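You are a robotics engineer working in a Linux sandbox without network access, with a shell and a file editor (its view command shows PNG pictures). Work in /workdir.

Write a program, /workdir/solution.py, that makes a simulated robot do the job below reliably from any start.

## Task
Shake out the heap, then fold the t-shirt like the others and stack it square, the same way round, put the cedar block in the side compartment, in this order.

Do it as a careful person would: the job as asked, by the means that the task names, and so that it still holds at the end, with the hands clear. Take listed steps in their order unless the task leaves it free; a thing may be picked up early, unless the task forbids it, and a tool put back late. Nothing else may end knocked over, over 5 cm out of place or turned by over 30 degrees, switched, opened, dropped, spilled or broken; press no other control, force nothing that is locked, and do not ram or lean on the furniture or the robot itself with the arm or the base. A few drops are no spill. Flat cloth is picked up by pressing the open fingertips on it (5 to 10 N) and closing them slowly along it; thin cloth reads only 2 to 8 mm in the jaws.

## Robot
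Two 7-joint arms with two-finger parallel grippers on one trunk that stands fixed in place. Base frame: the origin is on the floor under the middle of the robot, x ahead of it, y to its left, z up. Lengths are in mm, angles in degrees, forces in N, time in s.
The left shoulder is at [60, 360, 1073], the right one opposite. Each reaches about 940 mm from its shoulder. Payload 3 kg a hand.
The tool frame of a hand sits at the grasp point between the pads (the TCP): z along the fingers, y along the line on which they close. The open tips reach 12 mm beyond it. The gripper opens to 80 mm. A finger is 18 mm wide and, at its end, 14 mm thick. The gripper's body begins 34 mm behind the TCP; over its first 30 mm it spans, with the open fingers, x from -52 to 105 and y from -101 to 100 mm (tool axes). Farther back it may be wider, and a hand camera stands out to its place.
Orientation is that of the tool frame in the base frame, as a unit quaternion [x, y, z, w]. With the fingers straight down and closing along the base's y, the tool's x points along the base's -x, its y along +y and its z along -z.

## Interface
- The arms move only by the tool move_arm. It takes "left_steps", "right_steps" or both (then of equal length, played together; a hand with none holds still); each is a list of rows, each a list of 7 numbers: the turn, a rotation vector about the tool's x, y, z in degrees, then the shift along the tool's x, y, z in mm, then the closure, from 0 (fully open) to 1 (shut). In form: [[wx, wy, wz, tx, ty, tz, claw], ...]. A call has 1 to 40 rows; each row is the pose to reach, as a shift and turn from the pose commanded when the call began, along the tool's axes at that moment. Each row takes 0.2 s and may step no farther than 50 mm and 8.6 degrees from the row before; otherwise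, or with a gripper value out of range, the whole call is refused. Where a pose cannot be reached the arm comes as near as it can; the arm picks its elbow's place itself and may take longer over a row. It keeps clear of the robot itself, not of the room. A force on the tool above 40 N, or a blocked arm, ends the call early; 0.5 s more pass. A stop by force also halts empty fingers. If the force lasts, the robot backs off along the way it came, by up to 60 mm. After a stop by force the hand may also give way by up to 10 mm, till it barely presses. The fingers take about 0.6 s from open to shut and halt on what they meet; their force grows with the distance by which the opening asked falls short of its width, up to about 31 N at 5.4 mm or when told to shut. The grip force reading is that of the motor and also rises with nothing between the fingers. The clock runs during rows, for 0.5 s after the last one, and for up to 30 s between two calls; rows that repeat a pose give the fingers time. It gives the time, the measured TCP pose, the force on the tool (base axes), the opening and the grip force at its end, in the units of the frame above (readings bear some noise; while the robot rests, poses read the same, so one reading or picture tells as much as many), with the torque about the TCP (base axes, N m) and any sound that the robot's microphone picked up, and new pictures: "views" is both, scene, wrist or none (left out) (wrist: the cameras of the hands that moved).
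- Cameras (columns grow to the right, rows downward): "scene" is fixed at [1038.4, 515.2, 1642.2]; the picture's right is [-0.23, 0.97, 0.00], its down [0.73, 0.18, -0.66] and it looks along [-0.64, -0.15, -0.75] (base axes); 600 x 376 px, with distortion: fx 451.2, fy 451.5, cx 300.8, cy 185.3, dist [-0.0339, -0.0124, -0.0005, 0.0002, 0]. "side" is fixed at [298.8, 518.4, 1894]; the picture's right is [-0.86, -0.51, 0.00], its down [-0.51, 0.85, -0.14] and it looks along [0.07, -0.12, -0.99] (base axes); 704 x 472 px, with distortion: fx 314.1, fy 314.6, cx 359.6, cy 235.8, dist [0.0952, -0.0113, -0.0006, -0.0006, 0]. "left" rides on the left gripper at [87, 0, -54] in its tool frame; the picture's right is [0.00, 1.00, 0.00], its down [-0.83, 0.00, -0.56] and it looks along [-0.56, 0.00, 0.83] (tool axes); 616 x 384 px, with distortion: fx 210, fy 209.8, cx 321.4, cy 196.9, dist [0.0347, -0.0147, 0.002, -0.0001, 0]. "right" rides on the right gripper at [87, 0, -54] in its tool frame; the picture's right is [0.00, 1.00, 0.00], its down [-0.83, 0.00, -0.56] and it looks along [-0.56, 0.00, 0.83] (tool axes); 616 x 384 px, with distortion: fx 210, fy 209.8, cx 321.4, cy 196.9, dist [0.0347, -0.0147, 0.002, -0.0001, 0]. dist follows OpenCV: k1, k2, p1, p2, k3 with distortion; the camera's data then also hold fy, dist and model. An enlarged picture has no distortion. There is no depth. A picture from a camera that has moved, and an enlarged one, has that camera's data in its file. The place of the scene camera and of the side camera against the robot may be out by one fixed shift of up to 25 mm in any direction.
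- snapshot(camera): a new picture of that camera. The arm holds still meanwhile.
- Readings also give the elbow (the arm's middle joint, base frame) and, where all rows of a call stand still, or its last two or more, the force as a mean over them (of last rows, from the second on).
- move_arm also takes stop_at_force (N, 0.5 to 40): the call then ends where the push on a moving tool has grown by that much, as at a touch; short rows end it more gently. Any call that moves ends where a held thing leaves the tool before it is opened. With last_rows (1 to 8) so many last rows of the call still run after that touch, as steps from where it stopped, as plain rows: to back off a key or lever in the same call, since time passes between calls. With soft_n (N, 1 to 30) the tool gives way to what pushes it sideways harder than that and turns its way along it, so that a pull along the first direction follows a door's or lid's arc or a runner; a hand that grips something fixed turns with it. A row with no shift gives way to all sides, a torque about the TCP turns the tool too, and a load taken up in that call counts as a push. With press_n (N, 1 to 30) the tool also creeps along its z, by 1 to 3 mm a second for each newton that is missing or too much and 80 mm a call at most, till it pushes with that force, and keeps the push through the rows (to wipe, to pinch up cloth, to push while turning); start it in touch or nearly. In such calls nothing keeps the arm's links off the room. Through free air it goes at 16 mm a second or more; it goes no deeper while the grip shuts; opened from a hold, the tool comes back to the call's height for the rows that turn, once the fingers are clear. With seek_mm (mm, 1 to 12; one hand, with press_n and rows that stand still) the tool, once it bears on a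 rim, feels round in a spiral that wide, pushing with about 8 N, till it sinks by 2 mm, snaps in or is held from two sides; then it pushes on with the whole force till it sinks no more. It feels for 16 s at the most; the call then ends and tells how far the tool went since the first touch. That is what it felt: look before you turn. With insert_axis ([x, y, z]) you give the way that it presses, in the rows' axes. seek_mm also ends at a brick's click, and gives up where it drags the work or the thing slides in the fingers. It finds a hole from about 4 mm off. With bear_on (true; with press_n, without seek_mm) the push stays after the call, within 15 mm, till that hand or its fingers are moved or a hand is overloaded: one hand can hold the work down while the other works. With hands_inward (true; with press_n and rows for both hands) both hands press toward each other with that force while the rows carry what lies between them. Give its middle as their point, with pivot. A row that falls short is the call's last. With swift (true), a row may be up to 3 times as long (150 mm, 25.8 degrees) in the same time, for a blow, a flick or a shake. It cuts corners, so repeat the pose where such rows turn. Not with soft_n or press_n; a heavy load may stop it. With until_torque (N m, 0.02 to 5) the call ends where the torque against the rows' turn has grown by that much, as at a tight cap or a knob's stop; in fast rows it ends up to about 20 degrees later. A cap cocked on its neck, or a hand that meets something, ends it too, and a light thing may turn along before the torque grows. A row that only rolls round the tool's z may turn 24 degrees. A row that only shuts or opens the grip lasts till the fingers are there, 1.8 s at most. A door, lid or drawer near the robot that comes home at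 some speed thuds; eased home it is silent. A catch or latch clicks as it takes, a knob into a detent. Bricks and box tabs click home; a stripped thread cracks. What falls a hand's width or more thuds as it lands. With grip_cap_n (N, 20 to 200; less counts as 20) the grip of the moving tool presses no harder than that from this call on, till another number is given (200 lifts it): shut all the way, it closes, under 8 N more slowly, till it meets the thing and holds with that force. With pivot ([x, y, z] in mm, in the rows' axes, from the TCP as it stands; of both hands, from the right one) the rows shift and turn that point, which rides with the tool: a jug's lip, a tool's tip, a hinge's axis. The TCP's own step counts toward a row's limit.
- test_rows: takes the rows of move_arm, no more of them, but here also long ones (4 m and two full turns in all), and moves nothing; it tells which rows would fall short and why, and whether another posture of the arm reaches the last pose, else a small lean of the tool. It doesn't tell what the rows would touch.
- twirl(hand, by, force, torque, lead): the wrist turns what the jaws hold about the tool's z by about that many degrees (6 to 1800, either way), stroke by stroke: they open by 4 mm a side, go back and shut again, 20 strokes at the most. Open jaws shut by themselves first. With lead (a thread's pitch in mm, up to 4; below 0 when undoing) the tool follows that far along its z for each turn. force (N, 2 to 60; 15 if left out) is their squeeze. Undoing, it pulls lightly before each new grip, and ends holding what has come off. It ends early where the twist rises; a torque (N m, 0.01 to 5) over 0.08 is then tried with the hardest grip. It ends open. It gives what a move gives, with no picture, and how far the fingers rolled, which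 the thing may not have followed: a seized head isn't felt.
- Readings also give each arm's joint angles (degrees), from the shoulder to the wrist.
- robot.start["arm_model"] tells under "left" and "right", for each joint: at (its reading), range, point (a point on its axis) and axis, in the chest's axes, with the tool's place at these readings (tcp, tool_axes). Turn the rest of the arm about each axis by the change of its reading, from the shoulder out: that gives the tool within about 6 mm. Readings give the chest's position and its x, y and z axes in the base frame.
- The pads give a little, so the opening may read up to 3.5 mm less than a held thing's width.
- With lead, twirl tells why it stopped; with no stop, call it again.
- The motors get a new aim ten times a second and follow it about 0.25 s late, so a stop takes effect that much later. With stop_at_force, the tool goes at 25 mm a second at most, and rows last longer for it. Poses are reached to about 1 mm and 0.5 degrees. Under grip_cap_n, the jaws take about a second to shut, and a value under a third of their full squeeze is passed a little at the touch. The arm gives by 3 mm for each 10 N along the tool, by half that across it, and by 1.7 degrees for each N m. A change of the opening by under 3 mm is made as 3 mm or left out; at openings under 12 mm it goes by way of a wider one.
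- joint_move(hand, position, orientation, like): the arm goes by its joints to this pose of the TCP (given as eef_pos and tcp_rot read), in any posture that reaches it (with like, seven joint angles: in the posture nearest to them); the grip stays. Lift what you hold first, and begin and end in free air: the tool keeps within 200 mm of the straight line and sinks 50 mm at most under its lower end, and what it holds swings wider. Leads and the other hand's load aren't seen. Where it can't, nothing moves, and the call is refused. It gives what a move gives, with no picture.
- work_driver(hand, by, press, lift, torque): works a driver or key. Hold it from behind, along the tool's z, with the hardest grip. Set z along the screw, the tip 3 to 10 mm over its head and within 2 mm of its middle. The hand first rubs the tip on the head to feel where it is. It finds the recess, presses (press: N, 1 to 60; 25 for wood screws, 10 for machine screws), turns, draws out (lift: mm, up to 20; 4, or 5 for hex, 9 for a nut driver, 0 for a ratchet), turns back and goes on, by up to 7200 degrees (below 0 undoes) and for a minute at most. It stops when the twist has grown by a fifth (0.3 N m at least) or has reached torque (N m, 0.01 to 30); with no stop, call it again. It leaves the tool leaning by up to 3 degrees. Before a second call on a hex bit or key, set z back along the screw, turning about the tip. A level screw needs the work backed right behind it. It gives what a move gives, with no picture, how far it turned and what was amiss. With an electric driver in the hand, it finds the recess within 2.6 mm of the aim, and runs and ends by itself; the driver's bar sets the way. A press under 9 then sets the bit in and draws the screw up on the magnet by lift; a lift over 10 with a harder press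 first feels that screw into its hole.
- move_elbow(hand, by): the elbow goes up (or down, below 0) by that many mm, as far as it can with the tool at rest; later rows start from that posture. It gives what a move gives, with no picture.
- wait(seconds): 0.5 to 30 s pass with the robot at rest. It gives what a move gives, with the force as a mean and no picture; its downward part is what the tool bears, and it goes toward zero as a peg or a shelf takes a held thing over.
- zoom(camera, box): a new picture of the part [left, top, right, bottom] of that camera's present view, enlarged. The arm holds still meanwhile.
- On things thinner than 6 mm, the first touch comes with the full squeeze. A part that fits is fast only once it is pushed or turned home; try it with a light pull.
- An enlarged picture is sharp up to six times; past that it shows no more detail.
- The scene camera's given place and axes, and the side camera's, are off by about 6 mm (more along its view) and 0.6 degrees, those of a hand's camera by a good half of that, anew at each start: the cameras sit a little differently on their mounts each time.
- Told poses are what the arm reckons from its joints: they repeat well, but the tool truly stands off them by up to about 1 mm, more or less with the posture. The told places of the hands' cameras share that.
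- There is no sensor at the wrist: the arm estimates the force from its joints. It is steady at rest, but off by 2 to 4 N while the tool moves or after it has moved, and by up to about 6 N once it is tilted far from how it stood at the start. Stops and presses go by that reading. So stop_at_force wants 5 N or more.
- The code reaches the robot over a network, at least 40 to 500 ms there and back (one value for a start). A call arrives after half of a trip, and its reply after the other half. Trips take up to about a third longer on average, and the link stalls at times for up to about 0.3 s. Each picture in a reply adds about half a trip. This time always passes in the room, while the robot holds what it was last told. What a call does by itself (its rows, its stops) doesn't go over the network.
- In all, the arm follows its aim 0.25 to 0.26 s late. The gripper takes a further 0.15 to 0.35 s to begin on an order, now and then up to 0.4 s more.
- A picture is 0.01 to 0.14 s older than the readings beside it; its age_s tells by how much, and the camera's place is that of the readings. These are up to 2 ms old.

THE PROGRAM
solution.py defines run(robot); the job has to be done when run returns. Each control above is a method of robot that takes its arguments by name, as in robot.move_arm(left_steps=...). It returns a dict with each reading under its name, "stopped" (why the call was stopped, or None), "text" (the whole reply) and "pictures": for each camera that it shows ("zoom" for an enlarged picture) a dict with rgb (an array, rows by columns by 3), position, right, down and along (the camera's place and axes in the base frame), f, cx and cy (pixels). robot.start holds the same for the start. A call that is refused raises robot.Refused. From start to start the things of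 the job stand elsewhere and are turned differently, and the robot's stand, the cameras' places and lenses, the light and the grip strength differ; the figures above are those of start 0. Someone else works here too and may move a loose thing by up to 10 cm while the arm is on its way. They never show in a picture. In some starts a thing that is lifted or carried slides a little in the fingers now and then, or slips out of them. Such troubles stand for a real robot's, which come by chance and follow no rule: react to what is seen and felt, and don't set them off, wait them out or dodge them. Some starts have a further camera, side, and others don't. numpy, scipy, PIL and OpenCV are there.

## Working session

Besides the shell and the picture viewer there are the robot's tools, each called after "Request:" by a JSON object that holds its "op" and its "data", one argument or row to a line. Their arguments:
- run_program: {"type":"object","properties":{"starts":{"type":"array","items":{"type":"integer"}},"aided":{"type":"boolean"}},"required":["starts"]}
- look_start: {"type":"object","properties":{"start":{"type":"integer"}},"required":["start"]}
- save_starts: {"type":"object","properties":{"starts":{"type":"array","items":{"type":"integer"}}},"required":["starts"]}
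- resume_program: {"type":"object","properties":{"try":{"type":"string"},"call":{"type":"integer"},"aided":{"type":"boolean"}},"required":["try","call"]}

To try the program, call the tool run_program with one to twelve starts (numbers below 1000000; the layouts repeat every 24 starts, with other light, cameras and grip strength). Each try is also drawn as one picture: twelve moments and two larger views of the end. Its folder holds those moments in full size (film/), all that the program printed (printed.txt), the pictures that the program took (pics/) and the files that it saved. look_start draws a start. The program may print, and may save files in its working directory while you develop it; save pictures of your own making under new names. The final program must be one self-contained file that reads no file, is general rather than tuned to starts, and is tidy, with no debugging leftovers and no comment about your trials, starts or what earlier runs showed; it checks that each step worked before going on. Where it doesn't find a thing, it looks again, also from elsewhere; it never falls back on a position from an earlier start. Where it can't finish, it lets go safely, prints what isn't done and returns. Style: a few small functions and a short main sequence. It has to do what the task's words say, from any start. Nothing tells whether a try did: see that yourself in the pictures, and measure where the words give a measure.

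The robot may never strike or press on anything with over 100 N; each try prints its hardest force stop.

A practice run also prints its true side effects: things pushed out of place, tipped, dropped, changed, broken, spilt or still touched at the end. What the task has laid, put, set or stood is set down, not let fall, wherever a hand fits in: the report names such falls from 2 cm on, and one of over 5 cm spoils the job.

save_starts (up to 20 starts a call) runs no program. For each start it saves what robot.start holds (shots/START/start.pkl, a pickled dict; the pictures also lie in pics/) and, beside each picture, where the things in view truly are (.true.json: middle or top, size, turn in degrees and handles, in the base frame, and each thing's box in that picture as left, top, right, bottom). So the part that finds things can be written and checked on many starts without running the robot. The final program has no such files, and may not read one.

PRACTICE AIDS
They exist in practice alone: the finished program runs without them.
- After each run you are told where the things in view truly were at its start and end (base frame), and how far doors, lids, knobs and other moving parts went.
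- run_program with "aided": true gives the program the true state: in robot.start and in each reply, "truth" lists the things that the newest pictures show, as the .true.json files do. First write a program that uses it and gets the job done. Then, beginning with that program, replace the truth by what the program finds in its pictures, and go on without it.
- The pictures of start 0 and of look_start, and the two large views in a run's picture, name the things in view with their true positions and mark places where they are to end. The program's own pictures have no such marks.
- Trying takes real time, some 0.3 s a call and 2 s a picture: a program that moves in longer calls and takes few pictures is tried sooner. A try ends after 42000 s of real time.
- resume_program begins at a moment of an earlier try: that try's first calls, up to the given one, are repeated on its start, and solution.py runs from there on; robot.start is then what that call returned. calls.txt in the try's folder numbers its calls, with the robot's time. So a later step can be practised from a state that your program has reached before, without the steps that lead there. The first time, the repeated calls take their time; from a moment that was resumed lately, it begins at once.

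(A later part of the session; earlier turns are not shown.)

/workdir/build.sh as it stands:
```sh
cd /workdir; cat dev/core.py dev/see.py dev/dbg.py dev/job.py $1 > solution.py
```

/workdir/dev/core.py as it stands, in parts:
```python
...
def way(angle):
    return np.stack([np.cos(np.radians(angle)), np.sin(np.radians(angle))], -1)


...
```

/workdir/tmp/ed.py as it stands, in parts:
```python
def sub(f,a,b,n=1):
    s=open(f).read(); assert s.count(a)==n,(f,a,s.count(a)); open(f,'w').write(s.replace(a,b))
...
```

```bash
cd /workdir && sed -n 1,420p dev/job.py
```

```text
# ---------------------------------------------------------------- the table

class Bench:
    """What is known of the table and the things on it, and the arms that work there.

    `hanger` is the site of a shoulder of the shirt, heading out of the cloth, or None while none is known.
    """

    def __init__(self, arms, nearer):
        self.arms, self.hanger = arms, None
        self.rest = {h: viewing(h, above((640 - nearer, (400 - nearer) * SIDE[h]), 0), 480, 0) for h in HANDS}
        self.lookouts = {"left": pose(self.rest["left"][:3], 85, 5 * way(85)), "right": viewing("right", above((680, 0), 0), 480, 0)}
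        self.look_round()
        self.map_table()
        pile = self.patch("red")
        hand = nearest_hand(pile)
        self.rest[hand] = viewing(hand, above(pile, 0), 440)
        self.photograph(self.rest)
        self.map_table()
        pile = self.patch("red")
        picture = arms.photo(hand, above(pile, TRAY_HEIGHT), 260)
        self.home = self.tray = find_tray(picture, pile, range(0, 360, 3))
        pile = find_pile(picture, self.tray)
        self.pile_spot = (*spot_of(self.tray, pile), wrap(pile[2] - self.tray[2]))
        self.shirt, self.block = self.patch("yellow"), self.likeliest_block()
        self.map_room()
        note("bench", self.home, pile, self.shirt, self.block)

    def photograph(self, poses):
        self.arms.move({h: [q] for h, q in poses.items()}, step=100)
        self.pictures += [self.arms.photo(h) for h in poses]
        self.plans = [Plan(picture, above((500, 100), 0), (700, 1200), 4) for picture in self.pictures]

    def look_round(self):
        """Take new pictures of the whole table from several places."""
        self.pictures = []
        for hand in reversed(HANDS):
            self.withdraw(hand)
        for poses in (self.rest, self.lookouts):
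            self.photograph(poses)

    def map_table(self):
        """Work out where the table top lies and where it is bare."""
        self.plan = self.plans[0]
        self.near = np.minimum(*(radius(h, self.plan.xy) for h in HANDS)) < 950
        bare = np.any([bare_wood(plan) for plan in self.plans], 0)
        heap = max((largest(plan.yellow & self.near, 6) for plan in self.plans), key=np.sum)
        labels, _ = ndimage.label(bare)
        overlap = np.bincount(labels[bare & convex_hull(largest(bare) | heap)], minlength=labels.max() + 1)
        self.bare = bare & ((overlap > 0.2 * np.bincount(labels.ravel())) | (overlap > 1000))[labels]
        self.inland = distance_inside(convex_hull(self.bare), self.plan.cell)

    def patch(self, colour):
        """The middle of the largest patch of a colour on the table within reach."""
        patches = [largest(getattr(plan, colour) & self.near & (self.inland > -100), 6) for plan in self.plans]
        patches = [self.plan.xy[p].mean(0) for p in patches if p.sum() > max(0.6 * max(map(np.sum, patches)), 900)]
        if not patches:
            raise Failure(f"no {colour} shirt is to be seen")
        return np.median(patches, 0)

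    def likeliest_block(self):
        finds = []
        for picture in self.pictures:
            plan = Plan(picture, above((600, 100), BLOCK[2]), (400, 800), 3.5)
            allowed = (self.depth(plan.xy) > 10) & (norm(plan.xy - picture["position"][:2]) < 550)
            finds.append(find_block(plan, allowed & (outside(self.tray, *TRAY_AREA, plan.xy) > 12), range(0, 180, 10)))
        note("blocks", *[(round(float(s), 2), site) for s, site in finds])
        return max(finds, key=lambda find: sum(max(s, 0) for s, site in finds if norm(site[:2] - find[1][:2]) < 25) + find[0])[1]

    def map_room(self):
        """Work out how far each place is from the things that stay; the heap and the tray do not count."""
        xy = self.plan.xy
        heap = np.sum([plan.yellow for plan in self.plans], 0) >= 0.5 * np.maximum(np.sum([plan.seen for plan in self.plans], 0), 1)
        heap = ndimage.binary_dilation(largest(heap & (norm(xy - self.shirt) < 250)), iterations=6)
        taken = (self.inland > 12) & ~self.bare & ~heap & (outside(self.home, *TRAY_AREA, xy) > 30)
        taken = ndimage.binary_opening(taken) | (outside(self.block, (-35, 35), (-17, 17), xy) < 4)
        self.clear = distance_inside(~taken, self.plan.cell)

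    def depth(self, points):
        """How far points lie inside the table's edge."""
        return self.plan.value(self.inland, points)

    def room(self, points, tray=True):
        """How far points lie from other things; an overlap counts fourfold."""
        room = self.plan.value(self.clear, points)
        for site in (self.home, self.tray) if tray else ():
            room = np.minimum(room, outside(site, *TRAY_AREA, points))
        return np.minimum(room, 4 * room)

    def level(self, point):
        """The height of the cloth at a point: on the table or on the pile."""
        return 8 + PILE_HEIGHT * (outside(self.tray, *TRAY_AREA, point[None, :2])[0] < -15)

    def hindrance(self, hand, points, level):
        """By how much points are too far off, too near the table's edge or too near other things to be gripped."""
        shortfalls = radius(hand, points) - 812, 25 - self.depth(points), 45 - self.room(points, tray=level < TRAY_HEIGHT)
        return np.maximum(shortfalls, 0).max(0)

    def check_clear(self, point, level):
        if self.room(point[None], tray=False)[0] < -20 and level < TRAY_HEIGHT:
            raise Failure("something else stands where the shirt seems to be")

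    def pile(self, tray):
        return site_at(tray, *self.pile_spot)

    def withdraw(self, hand):
        if not self.arms.holds(hand) and norm(self.arms[hand][:3] - self.rest[hand][:3]) > 20:
            self.arms.go(hand, self.rest[hand])

    def look(self, point, size, height, hand=None):
        """An enlarged picture of a circle round a point, from above."""
        hand = hand or min(HANDS, key=lambda h: norm(self.rest[h][:2] - point[:2]))
        self.withdraw(OTHER[hand])
        with suppress(Failure):
            self.arms.go(hand, viewing(hand, above(point, height), max(300, 1.7 * size)))
        return self.arms.photo(hand, above(point, height), size)


def nearest_hand(point):
    return min(HANDS, key=lambda h: radius(h, point))


def study_table(arms):
    for nearer in (0, 60):
        with suppress(Failure):
            return Bench(arms, nearer)
    return Bench(arms, 120)


# ---------------------------------------------------------------- choosing where to work

def best_sites(margins, count=1):
    """The sites that keep all of margins(*sites) widest."""
    random = np.random.default_rng(0)
    sites = random.uniform([250, -800, -180], [950, 900, 180], (4000 * count ** 2, count, 3))
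    for spread in 0.8 ** np.arange(16):
        narrowest = np.array([m.reshape(len(sites), -1).min(1) for m in margins(*sites.swapaxes(0, 1))])
        order = np.argsort(np.logaddexp.reduce(-narrowest / 12, 0))[:80]
        best, margin = sites[order[0]], narrowest[:, order[0]]
        sites = np.vstack([sites[order], np.repeat(sites[order], 12, 0) + random.normal(size=(960, count, 3)) * spread * [60, 60, 20]])
    note("site", best.ravel(), np.round(margin).astype(int))
    return best


def reach(hand, points, limit, least=380):
    """How far points lie within a hand's reach, and not too near either shoulder."""
    return np.min([limit - radius(hand, points), radius(hand, points) - least, radius(OTHER[hand], points) - 235], 0)


def apart(left, right):
    """How far each of two hands at these points keeps to its own side of the other's arm."""
    margins = []
    for hand, own, other in (("left", left, right), ("right", right, left)):
        out, offset = unit(own - SHOULDER[hand][:2]), other - own
        margins.append(SIDE[hand] * (offset[..., 0] * out[..., 1] - offset[..., 1] * out[..., 0])
                       + np.maximum((offset * out).sum(-1), 0))
    return np.minimum(*margins)


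def plan_trail(bench, holder, taker, run):
    """Where one hand can draw the shirt out, rather to the right, for itself or the other to take the trailing tip."""
    held_up = taker == "left"

    def margins(site):
        tip, end = places(site, [(10, 0), (50, 0)] if held_up else [(50, 0), (140, 0)]), place(site, run)
        yield from (reach(holder, site[..., :2], 900), reach(holder, end, 900 if held_up else 880), reach(taker, tip, 810))
        yield from (bench.room(places(site, grid((-45 if held_up else 0, run), (-70, 70)))), bench.depth(tip) - 50)
        yield bench.depth(end) + 60 if held_up else 2 * (bench.depth(end) - 55)
        yield norm(places(site, [(0, 0), (run, 0)]) - bench.rest[OTHER[holder]][:2]) - 260
        yield apart(tip[..., 0, :], end) - 120 if held_up else 100 - 70 * way(site[..., 2])[..., 1]
    return best_sites(margins)[0]


def plan_spread(bench, side, gap, run, cloth, pinches):
    """Where both hands can lay the shirt down along a site, the left one on the given side of it."""
    def margins(site):
        tracks = {h: places(site, [(0, side * SIDE[h] * gap / 2), (run, side * SIDE[h] * gap / 2)]) for h in HANDS}
        yield from (reach(h, tracks[h], np.array([915, 900 if run < 300 else 865])) for h in HANDS)
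        yield from (apart(*tracks.values()) - 120, bench.room(places(site, cloth)), bench.depth(places(site, cloth)) + 60)
        for hand, spot in pinches.items():
            yield from (reach(hand, place(site, *spot), 810), bench.depth(place(site, *spot)) - 35)
    return best_sites(margins)[0]


def tray_margins(bench, tray, strip):
    """The margins of a site for the tray: a free way there, firm support, and the pile within reach of both hands."""
    points = places(tray, grid(*TRAY_AREA))
    for share in (0, 0.25, 0.5, 0.75):
        on_its_way = points + share * (places(bench.home, grid(*TRAY_AREA)) - points)
        yield np.minimum(bench.room(on_its_way, tray=False), 2 * outside(strip, *STRIP_AREA, on_its_way))
    yield 2 * outside(tray, *TRAY_AREA, places(strip, grid(*STRIP_AREA)))
    yield from (3 * (bench.depth(tray[..., :2]) - 68), 3 * (62 - abs(wrap(tray[..., 2] - bench.home[2]))))
    yield reach(nearest_hand(bench.home), place(tray, TRAY_WALL), 780, 320)
    laying = {h: places(bench.pile(tray), [(ahead, SIDE[h] * LIFT_GAP / 2) for ahead in LAYING]) for h in HANDS}
    yield from (reach(h, laying[h], np.array([925, 900])) for h in HANDS)
    yield apart(*laying.values()) - 30


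def plan_strip(bench):
    """Where to fold the strip, so that the tray can come near enough to take it."""
    def margins(strip, tray):
        points = places(strip, grid(*STRIP_AREA))
        yield from (bench.room(points), (bench.depth(points) + 110) / 2.5)
        yield 2 * (bench.depth(places(strip, [(0, -55), (0, 55), (200, -55), (200, 55)])) - 25)
        folding = {h: places(strip, [(195 * SIDE[h], 85), (195 * SIDE[h], -110)]) for h in HANDS}
        lifting = {h: place(strip, 0, 103 * SIDE[h]) for h in HANDS}
        for h in HANDS:
            yield from (reach(h, folding[h], np.array([870, 922]), 330), 1.5 * reach(h, lifting[h], 795))
        yield from (apart(*folding.values()) - 90, apart(*lifting.values()) - 80)
        yield from tray_margins(bench, tray, strip)
    return best_sites(margins, 2)[0]


# ---------------------------------------------------------------- handling cloth

def pinch(arms, poses, thickness=1.5):
    """Press the open fingertips on cloth and close them along it; once more if they catch less than a thickness."""
    for hand, q in poses.items():
        arms.go(hand, shifted(q, -130 * rotation(q)[:, 2]))
    for push, least in ((8, thickness), (10, 0.6)):
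        arms.move({h: [q] for h, q in poses.items()}, step=35)
        if any(arms[h][2] > q[2] + 7 for h, q in poses.items()):
            raise Failure("a finger came down on something hard")
        start = min(q[6] for q in poses.values())
        claws = [start, *np.linspace(start, SHUT, round(11 - 10 * start)), SHUT]
        if arms.play({h: [shifted(arms[h], (*way(q[3]) * 0.6 * (row % 2), 0), claw) for row, claw in enumerate(claws)]
                      for h, q in poses.items()}, press_n=push):
            arms.part_elbows()
            arms.grip(poses, SHUT)
        poses = {h: q for h, q in poses.items() if not arms.holds(h, least)}
        if not poses:
            return
        arms.grip(poses, start)
        arms.move({h: [shifted(q, (0, 0, 15))] for h, q in poses.items()})
    raise Failure("the fingers caught no cloth")


def check_hold(arms, hands):
    if not all(arms.holds(h) for h in hands):
        raise Failure("the shirt slipped from the fingers")


def shake(arms, hands):
    arms.move({h: [shifted(arms[h], (0, 0, -90 * low)) for low in (1, 1, 0, 0) * 2] for h in hands}, step=100)
    check_hold(arms, hands)


def held_line(arms):
    """The middle between the hands, the heading from the right one to the left one, and their distance."""
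    left, right = arms["left"][:3], arms["right"][:3]
    return (left + right)[:2] / 2, heading(left - right), norm(left - right)


def carry(arms, stops, across, gap, floor=0, tilt=0, **options):
    """Move both hands through (middle, height) stops, a gap apart along the heading `across`."""
    here, now, _ = held_line(arms)
    turn = wrap(across - now)
    height = (arms["left"][2] + arms["right"][2]) / 2 - TABLE
    shares = np.linspace(0, 1, int(abs(turn) / 20) + 2)[1:]
    stops = ([(here + s * (stops[0][0] - here), height + s * (stops[0][1] - height), s * turn) for s in shares]
             + [(middle, height, turn) for middle, height in stops[1:]])
    goals = {h: [] for h in HANDS}
    for middle, height, turned in stops:
        outward = {h: SIDE[h] * way(now + turned) for h in HANDS}
        for _ in range(3):
            points = {h: above(middle + outward[h] * gap / 2, height) for h in HANDS}
            poses = {h: reaching(h, points[h], arms[h][3] + turned, floor, -tilt * outward[h]) for h in HANDS}
            middle = middle + sum(poses[h][:2] - points[h][:2] for h in HANDS)
        for h in HANDS:
            goals[h].append(poses[h])
    arms.move(goals, **options)
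    check_hold(arms, HANDS)


def hang_out(arms, middle, across, height, longest):
    """Raise what both hands hold, bring it over a place, pull it taut and shake it. Returns its taut length."""
    here, now, gap = held_line(arms)
    gap = min(gap, longest - 40)
    carry(arms, [(here, height)], now, gap - 10)
    carry(arms, [(middle, height)], across, gap - 10)
    carry(arms, [(middle, height)], across, longest, stop_at_force=5)
    length = held_line(arms)[2]
    note("taut", round(gap), round(length))
    carry(arms, [(middle, height)], across, length - 10)
    shake(arms, HANDS)
    return length


def lay_down(arms, site, hang, low):
    """Lay what hangs between both hands down along a site, its lower edge first."""
    _, across, gap = held_line(arms)
    carry(arms, [(site[:2], hang + 10)] + [(site[:2], hang)] * 2 + [(place(site, hang - low), low)], across, gap - 5, step=35)


def trail(bench, hand, taker, hang, run, heights):
    """Lift the shirt with one hand, shake it, and draw it out so that its lowest tip trails. Returns the run's site."""
    arms, site = bench.arms, plan_trail(bench, hand, taker, run)
    bench.withdraw(OTHER[hand])
    arms.move({hand: [reaching(hand, above(arms[hand], 570), arms[hand][3])]})
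    shake(arms, [hand])
    yaw = azimuth(hand, site)
    arms.move({hand: [reaching(hand, above(site, height), yaw) for height in (565, hang, hang)]})
    bench.shirt = place(site, 0.7 * run)
    arms.move({hand: [reaching(hand, above(place(site, run), height), yaw) for height in heights]}, step=35)
    check_hold(arms, [hand])
    return site


def put_down(bench, hand, hang=515):
    """Shake the shirt with the hand that holds it, drag it straight and let go. Returns the site of its lowest tip."""
    site = trail(bench, hand, "right", hang, 350, (max(hang - 260, 30), 30))
    bench.arms.let_go([hand])
    return site_at(site, 120, turn=180)


def take_edge(bench, hand, site, lane=200):
    """Pinch the shirt just inside its foremost point in a lane along a site; farther in if that catches nothing."""
    level = bench.level(site)
    for size in (32, 55):
        cloth = Cloth(bench.look(site, 200, level, hand), above(site, level), 300)
        bench.shirt = cloth.points.mean(0)
        ahead, aside = spots_of(site, cloth.outline)
        edge = cloth.outline[np.argmax(ahead - 2 * np.maximum(abs(aside) - lane, 0) - 3 * bench.hindrance(hand, cloth.outline, level))]
        point = cloth.inside(edge, size)
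        note("tip", hand, point, size, bench.hindrance(hand, edge[None], level))
        bench.check_clear(point, level)
        out = azimuth(hand, point)
        closing = 90 + (out if size < 40 else heading(edge - point))
        with suppress(Failure):
            return pinch(bench.arms, {hand: gripping(hand, above(point, level + 16), closing, out)})
    raise Failure("the edge of the shirt could not be picked up")


def hand_for(point):
    return "right" if radius("right", point) < 800 else nearest_hand(point)


def locate_shirt(bench):
    """The points that the shirt covers, seen from above it."""
    for _ in range(4):
        level, before = bench.level(bench.shirt) + 17, bench.shirt
        try:
            points = Cloth(bench.look(before, 300, level, hand_for(before)), above(before, level), 420).points
        except Failure:
            bench.look_round()
            bench.shirt = bench.patch("yellow")
            continue
        bench.shirt = points.mean(0)
        if norm(before - bench.shirt) < 150:
            return points
    raise Failure("the shirt does not stay where it is seen")


def grab_heap(bench):
    """Take hold of the shirt by its middle. Returns the hand, and how far the shirt will hang down from it."""
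    arms, points = bench.arms, locate_shirt(bench)
    hand, level = hand_for(bench.shirt), bench.level(bench.shirt)
    point = points[np.argmin(norm(points - bench.shirt) + 5 * bench.hindrance(hand, points, level))]
    bench.check_clear(point, level)
    out = azimuth(hand, point)
    q = shifted(gripping(hand, above(point, level + 34), out + 90, out), claw=OPEN)
    bench.withdraw(OTHER[hand])
    arms.go(hand, shifted(q, (0, 0, 100)))
    arms.move({hand: [shifted(q, (0, 0, 40))]})
    arms.move({hand: [q]}, stop_at_force=8)
    arms.grip([hand], SHUT)
    if not arms.holds(hand, 1.5):
        arms.grip([hand], PINCH)
        pinch(arms, {hand: arms[hand]})
    return hand, min(norm(points - point).max() + 140 + 2 * norm(point - bench.shirt), 515)


# ---------------------------------------------------------------- the tray

def locate_tray(bench):
    """Look where the tray stands. Returns the picture."""
    picture = bench.look(bench.tray, 250, TRAY_HEIGHT, nearest_hand(bench.home))
    bench.tray = find_tray(picture, bench.tray, bench.tray[2] + np.arange(-45, 46, 3))
    return picture


def tray_is_at(bench, site, slack=15):
    return norm(bench.tray[:2] - site[:2]) < slack and abs(wrap(bench.tray[2] - site[2])) < slack / 3


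def push_tray(bench, goal):
    """Take the tray by the outer wall of its side compartment and slide it toward a site."""
    arms, hand, tray = bench.arms, nearest_hand(bench.home), bench.tray
    turn = wrap(goal[2] - tray[2])
    walls = [above(place(site, TRAY_WALL), 21) for site in (tray, goal)]
    start = gripping(hand, walls[0], tray[2], azimuth(hand, walls[0]) - 45 * SIDE[hand] - turn / 2, twist=0)
    end = gripping(hand, walls[1], goal[2], start[3] + turn, twist=0)
    for q, site in ((start, tray), (end, goal)):
        q[4:6] -= 12 * way(site[2])
    arms.go(hand, shifted(start, (0, 0, 110)))
    arms.move({hand: [shifted(start, (0, 0, 25))]})
    if not arms.move({hand: [start]}, stop_at_force=10):
        arms.grip([hand], SHUT)
    if arms.holds(hand):
        with suppress(Failure):
            arms.move({hand: [shifted(end, claw=SHUT)]}, step=25)
        bench.tray = goal + (arms[hand] - end)[[0, 1, 3]]
    arms.let_go([hand])


def slide_tray(bench, goal):
    """Bring the tray to a site. Returns the picture that shows it there."""
    for tries_left in (3, 2, 1, 0):
        picture = locate_tray(bench)
        if tray_is_at(bench, goal):
            return picture
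        if tries_left:
            push_tray(bench, goal)
    raise Failure("the tray does not go where it is pushed")


def fetch_pile(bench, fold):
    """Slide the tray to where both hands reach the pile from the strip. Returns the pile's site."""
```

```bash
cd /workdir && sed -n 421,900p dev/job.py; cat dev/w19.py dev/dbg.py
```

```text
    locate_tray(bench)
    if not tray_is_at(bench, bench.home, 30):
        bench.home = bench.tray
    picture = slide_tray(bench, best_sites(lambda tray: tray_margins(bench, tray, fold))[0])
    return find_pile(picture, bench.tray)


# ---------------------------------------------------------------- the shirt

def take_corner(bench):
    """Take a hem corner with the right hand: the lowest tip, when the shirt hangs by its middle or by a shoulder."""
    hanger, bench.hanger = bench.hanger, None
    if bench.arms.holds("left"):
        corner = put_down(bench, "left")
    elif hanger is None:
        corner = put_down(bench, *grab_heap(bench))
    else:
        take_edge(bench, hand_for(hanger), hanger, lane=8)
        corner = put_down(bench, hand_for(hanger))
    take_edge(bench, "right", corner)


def lay_flat(bench):
    """Shake the shirt out and lay it flat: from a hem corner by way of the far sleeve to the near shoulder."""
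    arms = bench.arms
    if not arms.holds("right"):
        take_corner(bench)
    bench.hanger = None
    take_edge(bench, "left", site_at(trail(bench, "right", "left", 500, 320, [210]), 50, turn=180))
    site = plan_spread(bench, 1, 480, 200, grid((10, 120), (-110, 90)) + grid((120, 210), (-130, 220)), {"left": (45, 30)})
    length = hang_out(arms, place(site, 100), site[2] + 90, 430, 510)
    if length > DIAGONAL:
        lay_down(arms, site, 325, 125)
        arms.let_go(["left"])
        take_edge(bench, "left", site_at(site, 80, 25, 180), lane=8)
    site = plan_spread(bench, -1, 385, 323, grid((25, 325), (-205, 200)) + grid((-15, 25), (-190, -50)),
                       {"left": (260, -190), "right": (265, 165)})
    gap = hang_out(arms, place(site, 160), site[2] - 90, 470, 430)
    lay_down(arms, site, 345, 22)
    arms.let_go(HANDS)
    bench.shirt = place(site, 170)
    if length < SLEEVE_SPAN:
        bench.hanger = site_at(site, 225, 20 - gap / 2, -90)
        raise Failure("both hem corners came up together")


def inspect_flat(bench):
    """Check that the shirt lies flat, front up. Returns the ends of the line along which its near side is to fold."""
    picture = bench.look(bench.shirt, 300, 6, "left")
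    cloth = Cloth(picture, above(bench.shirt, 6), 400)
    fit, site = find_flat_shirt(picture, above(bench.shirt, 6))
    note("flat", round(fit, 2), site)
    bench.hanger = site_at(site, 165, -145)
    if fit < 0.77:
        raise Failure("the shirt does not lie flat")
    neck = cloth.neck(place(site, 205))
    neck[2] = site[2] + wrap(neck[2] - site[2]) / 2
    front_up = front_band(bench.arms.photo("left", above(place(neck, -30), 6), 110), neck) > 0.027
    bench.hanger = site_at(neck, -40, -145 if front_up else 145)
    if not front_up or abs(wrap(site[2] - 80)) > 52:
        raise Failure("the shirt lies the wrong way round")
    ahead, aside = spots_of(site, cloth.outline)
    far_corner = cloth.outline[np.argmax(-aside - 1.3 * ahead)]
    seam, hem = cloth.outline[spots_of(neck, cloth.outline)[1] > 0], cloth.outline[(ahead < -150) & (aside > 0)]
    if not len(hem) or norm(far_corner - place(site, -200, -145)) > 50:
        raise Failure("the hem does not lie flat")
    top = seam[np.argmin(abs(norm(seam - neck[:2]) - 6 - STRIP_WIDTH / 2))]
    bottom = hem[np.argmin(abs(norm(hem - far_corner) - 136 - STRIP_WIDTH / 2) + 3 * np.maximum(34 - bench.depth(hem), 0))]
    note("neck", neck, far_corner, round(norm(bottom - far_corner)), spot_of(site, bottom), bench.depth(bottom[None]))
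    return {"left": cloth.inside(top, 32), "right": cloth.inside(bottom, 32) + 30 * way(site[2])}


def fold_sides(bench, ends, strip):
    """Lift the flat shirt along a line beside the collar, and lay it down with both sides folded under."""
    arms, along = bench.arms, heading(ends["left"] - ends["right"])
    turn = wrap(strip[2] - along)
    pinch(arms, {h: gripping(h, above(ends[h], 24), along + 90, azimuth(h, ends[h]) - 45 * SIDE[h] - turn / 2) for h in HANDS})
    bench.hanger = None
    length = hang_out(arms, strip[:2], strip[2], 440, 405)
    stops = [(315 - 1.5 * STRIP_WIDTH, 345)] * 3 + [(-20 - STRIP_WIDTH / 2, STRIP_WIDTH + 10), (STRIP_WIDTH / 2 - 5, 20)]
    carry(arms, [(place(strip, 0, aside), height) for aside, height in stops], strip[2], length - 15, step=30)
    arms.let_go(HANDS)
    bench.shirt, bench.hanger = strip[:2], site_at(strip, 170, -55, -45)


def inspect_strip(bench, strip):
    """Check that the strip is even, with the collar in its middle. Returns the site of its last fold."""
    cloth = Cloth(bench.look(place(strip, 25), 250, 12), above(strip, 12), 330)
    site = oblong(cloth.points[spots_of(strip, cloth.points)[0] > -60], strip[2])
    neck = cloth.neck(place(site, spots_of(site, cloth.points)[0].max()))
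    fold = site_at(np.array([*neck[:2], site[2]]), -FOLD_LINE)
    fold = site_at(fold, 0, cloth.edges(fold, [0]).mean())
    fold[2] += wrap(heading(neck[:2] - fold[:2]) - site[2]) / 2
    note("strip", fold, "neck", spot_of(fold, neck), round(wrap(neck[2] - fold[2])), np.round(cloth.edges(fold, range(-150, 200, 50)).T).astype(int).tolist())
    edges = cloth.edges(fold, range(0, 151, 50))
    if abs(abs(edges) - STRIP_WIDTH / 2).max() > 18 or np.ptp(edges, axis=1).max() > 192 or abs(spot_of(fold, neck)[1]) > 18:
        raise Failure("the sides are not folded evenly")
    return fold


def fold_onto_pile(bench, fold, pile):
    """Lift the strip by its middle, all layers together, and lay it on the pile with the hem half underneath."""
    arms, top = bench.arms, PILE_HEIGHT + FOLD_LINE
    fold, across = site_at(fold, 0, turn=LIFT_SKEW), pile[2] + 90 + LIFT_SKEW
    pinch(arms, {h: shifted(gripping(h, above(place(fold, 0, SIDE[h] * LIFT_GAP / 2), 30), fold[2], fold[2] - 90 * SIDE[h],
                                     10, range(LIFT_TILT, 24, 3)), claw=WIDE) for h in HANDS}, thickness=4)
    bench.hanger = None
    here, now, gap = held_line(arms)
    first, last = (place(pile, ahead) for ahead in LAYING)
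    carry(arms, [(here, 100)], now, gap + 3, tilt=LIFT_TILT, step=25)
    carry(arms, [(here, top + 30)], now, gap + 3, tilt=LIFT_TILT, step=30)
    carry(arms, [(first, top + 25)] * 3, across, gap + 3, tilt=LIFT_TILT, step=30)
    carry(arms, [(first, top + 5)] * 2 + [(last, PILE_HEIGHT + 30)], across, gap + 3, TRAY_HEIGHT, LIFT_TILT, step=25)
    arms.let_go(HANDS)
    bench.shirt = pile[:2]


def inspect_stack(bench, pile):
    """Check the folded shirt's size and edges against the pile's, and that its collar shows in the middle."""
    level = PILE_HEIGHT + 14
    cloth = Cloth(bench.look(pile, 190, level), above(pile, level), 260)
    low, high = np.percentile(spots_of(pile, cloth.points), (0, 100), 1)
    misfit = np.abs([high - low - FOLDED_SIZE, high - FOLDED_SIZE / 2, low + FOLDED_SIZE / 2]).max()
    bulge = abs(np.median(cloth.edges(pile, range(-90, 91, 15)), 0) - (low[1], high[1])).max()
    note("stack", low, high, high - low, "misfit", round(misfit), "bulge", round(bulge), np.round(cloth.edges(pile, range(-90, 91, 45)).T).astype(int).tolist())
    collar = spot_of(pile, cloth.neck(place(pile, FOLDED_SIZE[0] / 2)))[1]
    note("collar", round(collar))
    if misfit > 24 or bulge > 15 or abs(collar) > 22:
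        raise Failure("the folded shirt does not sit square on the pile")


def tidy_up(bench, keep_hold=False):
    """Free the hands and put the tray back. One hand may keep its hold on the shirt for the next try."""
    arms, tray_out = bench.arms, not tray_is_at(bench, bench.home)
    holder = next((h for h in reversed(HANDS) if arms.holds(h) and arms[h][2] > TABLE + 90), None)
    for hand in HANDS:
        if hand != holder and arms.claw[hand] != OPEN:
            arms.let_go([hand])
    if holder and (tray_out or not keep_hold):
        put_down(bench, holder)
    if tray_out:
        stacked = bench.level(bench.shirt) > PILE_HEIGHT
        slide_tray(bench, bench.home)
        if stacked:
            bench.shirt, bench.hanger = bench.pile(bench.tray)[:2], site_at(bench.pile(bench.tray), 70, -55, -45)


def stack_shirt(bench):
    """Shake out, fold and stack the shirt, and begin again from how it lies whenever a check fails."""
    strip = plan_strip(bench)
    for tries_left in reversed(range(10)):
        try:
            tidy_up(bench, keep_hold=True)
            lay_flat(bench)
            fold_sides(bench, inspect_flat(bench), strip)
            fold = inspect_strip(bench, strip)
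            pile = fetch_pile(bench, fold)
            fold_onto_pile(bench, fold, pile)
            return inspect_stack(bench, pile)
        except Failure as failure:
            note("AGAIN", failure, traceback.format_exc().splitlines()[-6:-1:2])
            if not tries_left or bench.arms.reply["time"] > PATIENCE_S:
                raise
            print(f"Beginning the shirt again: {failure}.")


# ---------------------------------------------------------------- the block

def locate_block(bench, hand, height, yaw=None):
    """The block's site from one look at where it was."""
    near = above(bench.block, BLOCK[2])
    bench.arms.go(hand, viewing(hand, near, height, yaw))
    plan = Plan(bench.arms.photo(hand, near, 0.5 * height), near, 0.6 * height, 1.5)
    score, site = find_block(plan, bench.depth(plan.xy) > 0, range(0, 180, 3))
    note("block", round(score, 2), site)
    if score < 0.3:
        raise Failure("the block is not where it was")
    return site


def block_poses(hand, block, goal, floor):
    """Poses that take the block by its ends and set it down, leaning alike: away from the right of the goal site."""
    for tilt in (-18, 18):
        with suppress(Failure):
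            yaw = goal[2] + 90 * np.sign(tilt)
            end = gripping(hand, above(goal, floor + 17), goal[2], yaw, 0, [tilt])
            start = gripping(hand, above(block, 19), block[2], end[3], 0, [tilt])
            if abs(wrap(end[3] - yaw)) < 1:
                return shifted(start, claw=OPEN), shifted(end, claw=SHUT)
    raise Failure("the block is out of reach")


def move_block(bench, hand, goal, floor):
    """Carry the block to a site. Two looks from opposite sides cancel the camera's error."""
    arms = bench.arms
    yaw = block_poses(hand, bench.block, goal, floor)[0][3]
    opposite = min(yaw - 180, yaw + 180, key=lambda y: abs(feasible_yaw(hand, bench.block, y) - y))
    first, second = (locate_block(bench, hand, 210, y) for y in (opposite, yaw))
    if norm(first[:2] - second[:2]) > 20:
        raise Failure("the block has moved")
    bench.block = second + np.array([*(first - second)[:2], wrap(first[2] - second[2], 180)]) / 2
    start, end = block_poses(hand, bench.block, goal, floor)
    arms.move({hand: [shifted(start, (0, 0, 70)), shifted(start, (0, 0, 20))]})
    if arms.move({hand: [start]}, stop_at_force=7):
        raise Failure("a finger came down on the block")
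    arms.grip([hand], SHUT)
    if abs(arms.opening(hand) - BLOCK[0]) > 5:
        raise Failure("the block is not between the fingers")
    arms.move({hand: [shifted(start, (0, 0, 42), SHUT), shifted(end, (0, 0, 44 - floor)), shifted(end, (0, 0, 28))]})
    arms.move({hand: [end]}, stop_at_force=6)
    if arms[hand][2] > end[2] + 9:
        raise Failure("the block met something on its way down")


def block_route(bench):
    """The hand, goal and floor height for the block's next move: into the compartment, or else nearer to it."""
    goal = min((site_at(bench.tray, COMPARTMENT + 3, aside, 90) for aside in (-60, 60)), key=lambda site: norm(site[:2]))
    for hand in sorted(HANDS, key=lambda h: radius(h, goal)):
        with suppress(Failure):
            block_poses(hand, bench.block, goal, TRAY_FLOOR)
            return hand, goal, TRAY_FLOOR
    goal = best_sites(lambda site: [bench.room(site[..., :2]) - 60, bench.depth(site[..., :2]) - 50,
                                    *(reach(h, site[..., :2], 760) for h in HANDS)])[0]
    hand = nearest_hand(bench.block)
    return hand, np.array([*goal[:2], azimuth(hand, goal) + 90]), 0


def stow_block(bench):
    """Move the block until a look shows it in the side compartment."""
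    arms, play = bench.arms, 10
    for _ in range(14):
        hand, goal, floor = block_route(bench)
        bench.withdraw(OTHER[hand])
        before = bench.block
        try:
            bench.block = locate_block(bench, hand, 320)
        except Failure:
            bench.look_round()
            bench.block = bench.likeliest_block()
            continue
        if (abs(spot_of(bench.tray, bench.block) - (COMPARTMENT, 0)) < (play, 115)).all():
            return
        if norm(bench.block[:2] - before[:2]) < 30:
            try:
                move_block(bench, hand, goal, floor)
                play = 18
            except Failure as failure:
                print(f"Beginning the block again: {failure}.")
                play = 10
            if arms.claw[hand] == SHUT:
                bench.block = np.array([*arms[hand][:2], arms[hand][3] + 90])
            arms.grip([hand], OPEN)
    raise Failure("it would not go in")


# ---------------------------------------------------------------- the job

def clear_hands(bench):
    bench.arms.grip(HANDS, OPEN)
    for hand in HANDS:
        bench.withdraw(hand)


def run(robot):
    try:
        bench = study_table(Arms(robot))
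    except Exception as failure:
        print(f"Nothing is done: {failure}.")
        return
    for step, undone in ((stack_shirt, "The t-shirt is not folded and stacked neatly"),
                         (tidy_up, "The tray is not back in its place"),
                         (stow_block, "The cedar block is not in the side compartment"),
                         (clear_hands, "The hands are not clear")):
        try:
            step(bench)
        except Exception as failure:
            note("END", traceback.format_exc()[-500:])
            print(f"{undone}: {failure}.")


PATIENCE_S = 620
_run = run
_print = print
_inspect_stack = inspect_stack
FORCED = []
def inspect_stack(bench, pile):
    _inspect_stack(bench, pile)
    note('STACK OK', bench.arms.reply['time'])
    if not FORCED and bench.arms.reply['time'] < 360:
        FORCED.append(1)
        raise Failure('forced')
def stow_block(bench):
    pass
def print(*a):
    note('PRINT', *a); _print(*a)
def run(robot):
    try:
        _run(Spy(robot))
    except Exception:
        note('CRASH', traceback.format_exc()); _print(traceback.format_exc()[-600:])


# ---------------------------------------------------------------- development aids
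import os, pickle, time, traceback
np.set_printoptions(precision=1, suppress=True, linewidth=200)
LOG = open('log.txt', 'a')
def note(*a):
    LOG.write(' '.join(str(x) for x in a).replace('np.float32','').replace('np.float64','').replace('array','') + '\n'); LOG.flush()
try: START = int(os.getcwd().split('start')[-1].split('_')[0])
except ValueError: START = -1
FILM = True
class Spy:
    def __init__(s, robot):
        s.r = robot; s.start = robot.start; s.Refused = robot.Refused; s.n = 0; s.truth = {}; s.t0 = time.time()
    def __getattr__(s, name):
        def call(**k):
            s.n += 1
            rows = k.get('left_steps') or k.get('right_steps') or []
            if name == 'move_arm' and FILM and len(rows) > 2 and 'press_n' not in k and any(k.get(h + '_steps', [[0]])[0][-1] == 1 for h in HANDS): k['views'] = 'scene'
            r = getattr(s.r, name)(**k)
            for t in r.get('truth') or []: s.truth[t['name']] = t
            if r.get('pictures'):
                if 'views' not in k: pickle.dump({k2: v for k2, v in r.items()}, open(f'{s.n:03d}_{k.get("camera", "m")}{"z" if name == "zoom" else ""}.pkl', 'wb'))
                t = next((t for t in r.get('truth') or [] if t['name'] == 'yellow t-shirt'), None)
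                note(f'  #{s.n} {name} {k.get("camera")}', *([np.int32(t['own_corners']).tolist(), np.int32(t['neck']), t['lies_open'], t['top_z']] if t else []))
            if 'left_eef_pos' in r:
                rows = len(k.get('left_steps') or k.get('right_steps') or [])
                note(f'  #{s.n} t={r["time"]} ({time.time() - s.t0:.0f}) {rows or name}', *[f'{h[0].upper()}{np.round(r[h + "_eef_pos"]).astype(int)} F{np.round(r[h + "_ft_force"]).astype(int)} o{r[h + "_opening"]} j{np.round(r[h + "_joint angles"]).astype(int)}' for h in HANDS if h + '_steps' in k or k.get('hand') == h], (r['stopped'] or '')[:110], *[l[:160] for l in r['text'].splitlines() if 'short' in l or 'thud' in l or 'sound' in l])
            return r
        return call
```

```bash
cd /workdir && cat tmp/pm.py | head -60; cat tmp/ed.py; ls runs | tail -15
```

```text
import sys,os; sys.path[:0]=['/workdir','/workdir/tmp']
os.chdir('/workdir/tmp/w')
from fake import *
import glob
import solution as S
from solution import *
from builtins import print
def pics(d):
    return [list(pickle.load(open(f,'rb'))['pictures'].values())[0] for f in sorted(glob.glob(d+'/[0-9][0-9][0-9]_*.pkl'))[:9]]
class F(Fake):
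    def __init__(s,n,d):
        Fake.__init__(s,pickle.load(open(f'/workdir/shots/{n%24}/start.pkl','rb')),None); s.q=pics(d)
    def nxt(s): return s.q.pop(0) if len(s.q)>1 else s.q[0]
    def snapshot(s,camera): return dict(pictures={camera:s.nxt()})
    def zoom(s,camera,box): return dict(pictures={'zoom':s.nxt()})
    def move_arm(s,**k):
        r=Fake.move_arm(s,**k); r['stopped']=None; return r
def bench_of(spec):
    run,n=spec.split(':'); f=f'/workdir/tmp/b_{run}_{n}.pkl'
    if os.path.exists(f): return pickle.load(open(f,'rb'))
    S.note=lambda *a:None
    b=Bench(Arms(F(int(n),f'/workdir/runs/{run}_start{n}')),0)
    rgb=np.zeros(b.plan.rgb.shape,np.uint8); best=np.full(rgb.shape[:2],1e9)
    for p,pic in zip(b.plans,b.pictures):
        dd=np.where(p.seen,norm(p.xy-pic['position'][:2]),1e9); m=dd<best; rgb[m]=p.rgb[m]; best[m]=dd[m]
    b.rgb=rgb; b.arms=b.plans=b.pictures=None
    for k in('rgb','tint','yellow','red','wood','seen'): setattr(b.plan,k,None)
    pickle.dump(b,open(f,'wb')); return b
if __name__=='__main__':
  ims=[]
  for spec in sys.argv[1:]:
    b=bench_of(spec); im=np.ascontiguousarray(b.rgb[::-1,::-1,::-1].swapaxes(0,1)); im=cv2.resize(im,None,fx=2,fy=2)
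    px=lambda q:np.int32(((b.plan.xy[-1,-1]-np.array(q)[...,:2])/2)[...,::-1])
    for f,lv,col in((b.inland,0,(255,255,255)),(b.clear,0,(0,0,255))):
        m=cv2.resize(np.uint8(f>lv)[::-1,::-1].T.copy(),None,fx=2,fy=2); cv2.drawContours(im,cv2.findContours(m,cv2.RETR_LIST,cv2.CHAIN_APPROX_NONE)[0],-1,col,1)
    print(spec); S.note=lambda *a:print('   ',*a)
    def box(s,a,c,col): cv2.polylines(im,[px(places(s,[(a[0],c[0]),(a[0],c[1]),(a[1],c[1]),(a[1],c[0])]))],True,col,1); cv2.circle(im,px(s),4,col,-1)
    box(plan_trail(b,'left','right',350),(0,350),(-70,70),(255,0,0)); box(plan_trail(b,'right','right',350),(0,350),(-70,70),(0,255,0))
    box(plan_spread(b,-1,385,323,grid((25,325),(-205,200))+grid((-15,25),(-190,-50)),{"left":(260,-190),"right":(265,165)}),(25,325),(-205,200),(0,255,255))
    im=im[60:520,100:900].copy(); cv2.putText(im,spec,(5,15),0,.6,(0,255,0),2); ims.append(im)
  while len(ims)%2: ims.append(0*ims[0])
  cv2.imwrite('/workdir/tmp/a.png',np.vstack([np.hstack(ims[i:i+2]) for i in range(0,len(ims),2)]))
def sub(f,a,b,n=1):
    s=open(f).read(); assert s.count(a)==n,(f,a,s.count(a)); open(f,'w').write(s.replace(a,b))
def cut(f,a,b,new):
    s=open(f).read(); i=s.index(a); j=s.index(b,i); open(f,'w').write(s[:i]+new+s[j:])
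C,S,J='/workdir/dev/core.py','/workdir/dev/see.py','/workdir/dev/job.py'
016_start135
016_start139
017_start11
018_start144
018_start145
018_start146
018_start147
018_start148
018_start149
018_start152
018_start153
018_start155
018_start157
018_start159
018_start167
```

```bash
cd /workdir && python3 - <<'E'
exec(open('/workdir/tmp/ed.py').read())
sub(J,"100 - 70 * way(site[..., 2])[..., 1]","50 - 70 * way(site[..., 2])[..., 1]")
E
sh build.sh dev/w19.py && python3 tmp/pm.py 018:144 018:147 018:145 018:152 018:149 018:146 2>&1 | tail -30
```

```text
018:144
    site [588.4 193.1 -42.9] [174  -3  30   3   4  14 131  98]
    site [621.  184.4 -45. ] [118  19  14  23  19  22 759  99]
    site [ 603.2  578.9 -178.4] [ 76 -11  71   0  19 109 245  -7  -6]
018:147
    site [587.9 224.1 -46.4] [165  18  21  19  26  31 139 101]
    site [597.9 206.  -45. ] [119  33  20  37  23  37 717 100]
    site [559.2 622.9 186.4] [ 67 -32  54  -7  14  97 213 -19 -10]
018:145
    site [472.3 150.7  -6.1] [ 82  81  68  73  72 731 272  57]
    site [ 550.1 -306.2  -98.9] [113 145  96  64  78  74 686 119]
    site [791.7  29.8 139.6] [ 39 199 162  20  75 153 279 202  48]
018:152
    site [ 428.6 -262.9   50.5] [146 192  43   4   6 384  23  -4]
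    site [549.8  -8.9 -95.8] [223  74 141  58  82  72 618 120]
    site [ 757.9  407.3 -192.7] [138  40 135  20  49 186 107  33  24]
018:149
    site [569.3  49.8  22.6] [216  29  21  29  17 579 201  23]
    site [ 701.4 -258.7  -99.3] [251 246 175  65  81  74 650 119]
    site [ 896.2  156.4 -188.4] [ 51  44 257  30  53 203  84 135  27]
018:146
    site [615.4  -1.1  35.4] [238  24   9  18   6 492 142   9]
    site [ 743.7 -305.4  -95.9] [214 169 131  65  75  79 685 120]
    site [928.6 137.8 173.6] [ 24  14 262  27  39 179  56 120  12]
```

View /workdir/tmp/a.png

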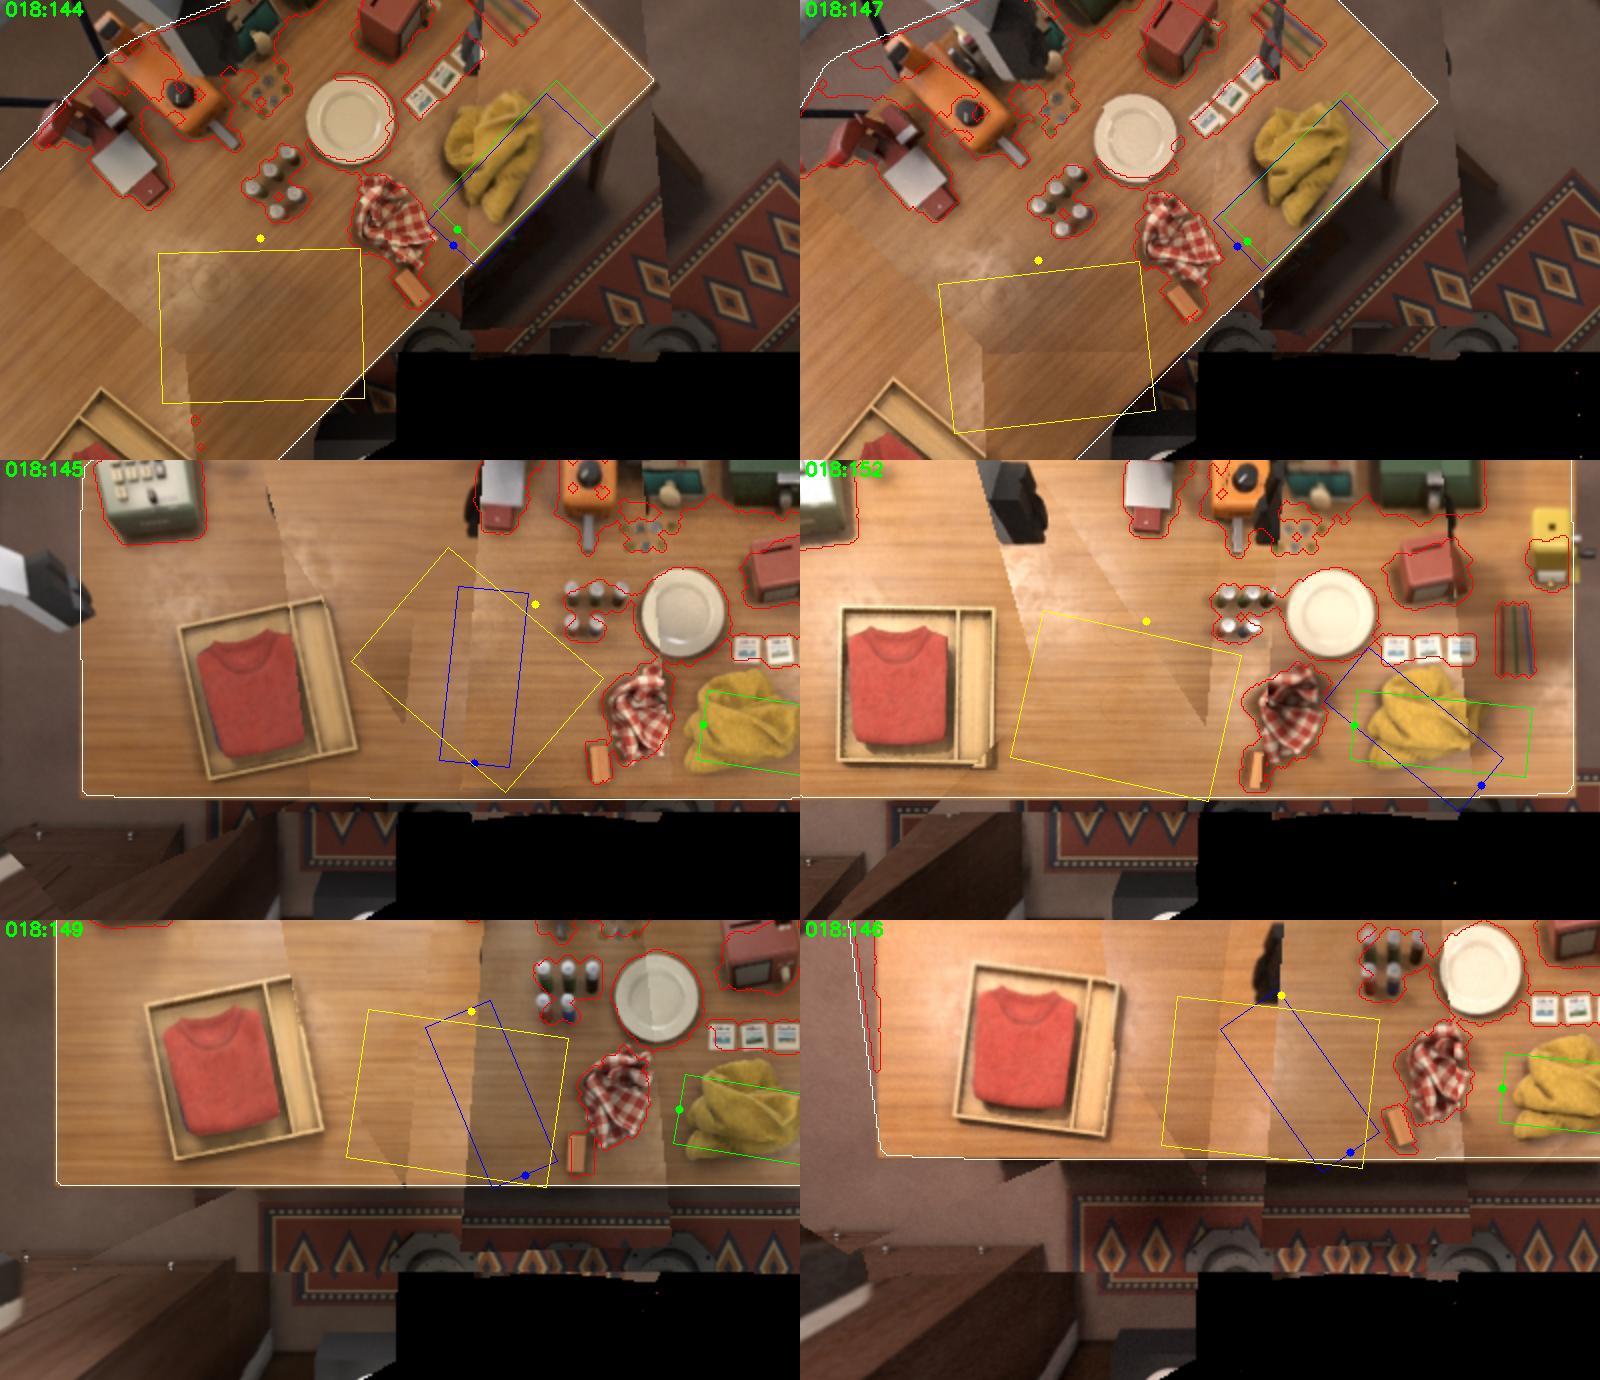

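```bash
cd /workdir && python3 - <<'E'
exec(open('/workdir/tmp/ed.py').read())
sub(J,"50 - 70 * way(site[..., 2])[..., 1]","70 - 70 * way(site[..., 2])[..., 1]")
E
sh build.sh dev/w19.py && python3 tmp/pm.py 018:144 018:147 018:145 018:152 018:149 018:146 2>&1 | tail -30
```

```text
018:144
    site [819.2 -58.2 118.6] [ 33 222  -3   4  -1 163 109   9]
    site [620.5 184.  -44.9] [119  19  14  23  18  22 759 119]
    site [ 603.2  578.9 -178.4] [ 76 -11  71   0  19 109 245  -7  -6]
018:147
    site [587.3 224.5 -46.3] [164  18  21  18  26  32 140 121]
    site [597.3 206.1 -45. ] [120  33  21  36  23  36 717 120]
    site [559.2 622.9 186.4] [ 67 -32  54  -7  14  97 213 -19 -10]
018:145
    site [473.9 114.9   2.1] [101  82  77  85  74 737 286  67]
    site [ 550.2 -306.5  -98.8] [113 146  96  64  79  73 686 139]
    site [791.7  29.8 139.6] [ 39 199 162  20  75 153 279 202  48]
018:152
    site [ 433.9 -271.5   53.1] [149 198  44   7  10 370  14  14]
    site [549.5  -8.9 -95.8] [222  74 140  58  81  72 618 140]
    site [ 757.9  407.3 -192.7] [138  40 135  20  49 186 107  33  24]
018:149
    site [572.4  45.   26.4] [222  39  19  26  19 566 195  39]
    site [ 701.9 -258.3  -99.1] [250 245 174  65  82  74 650 139]
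    site [ 896.2  156.4 -188.4] [ 51  44 257  30  53 203  84 135  27]
018:146
    site [683.8 -29.   90. ] [165 245  28  35  34  57 109   0]
    site [ 743.9 -305.1  -95.9] [214 169 131  64  76  79 685 140]
    site [928.6 137.8 173.6] [ 24  14 262  27  39 179  56 120  12]
```

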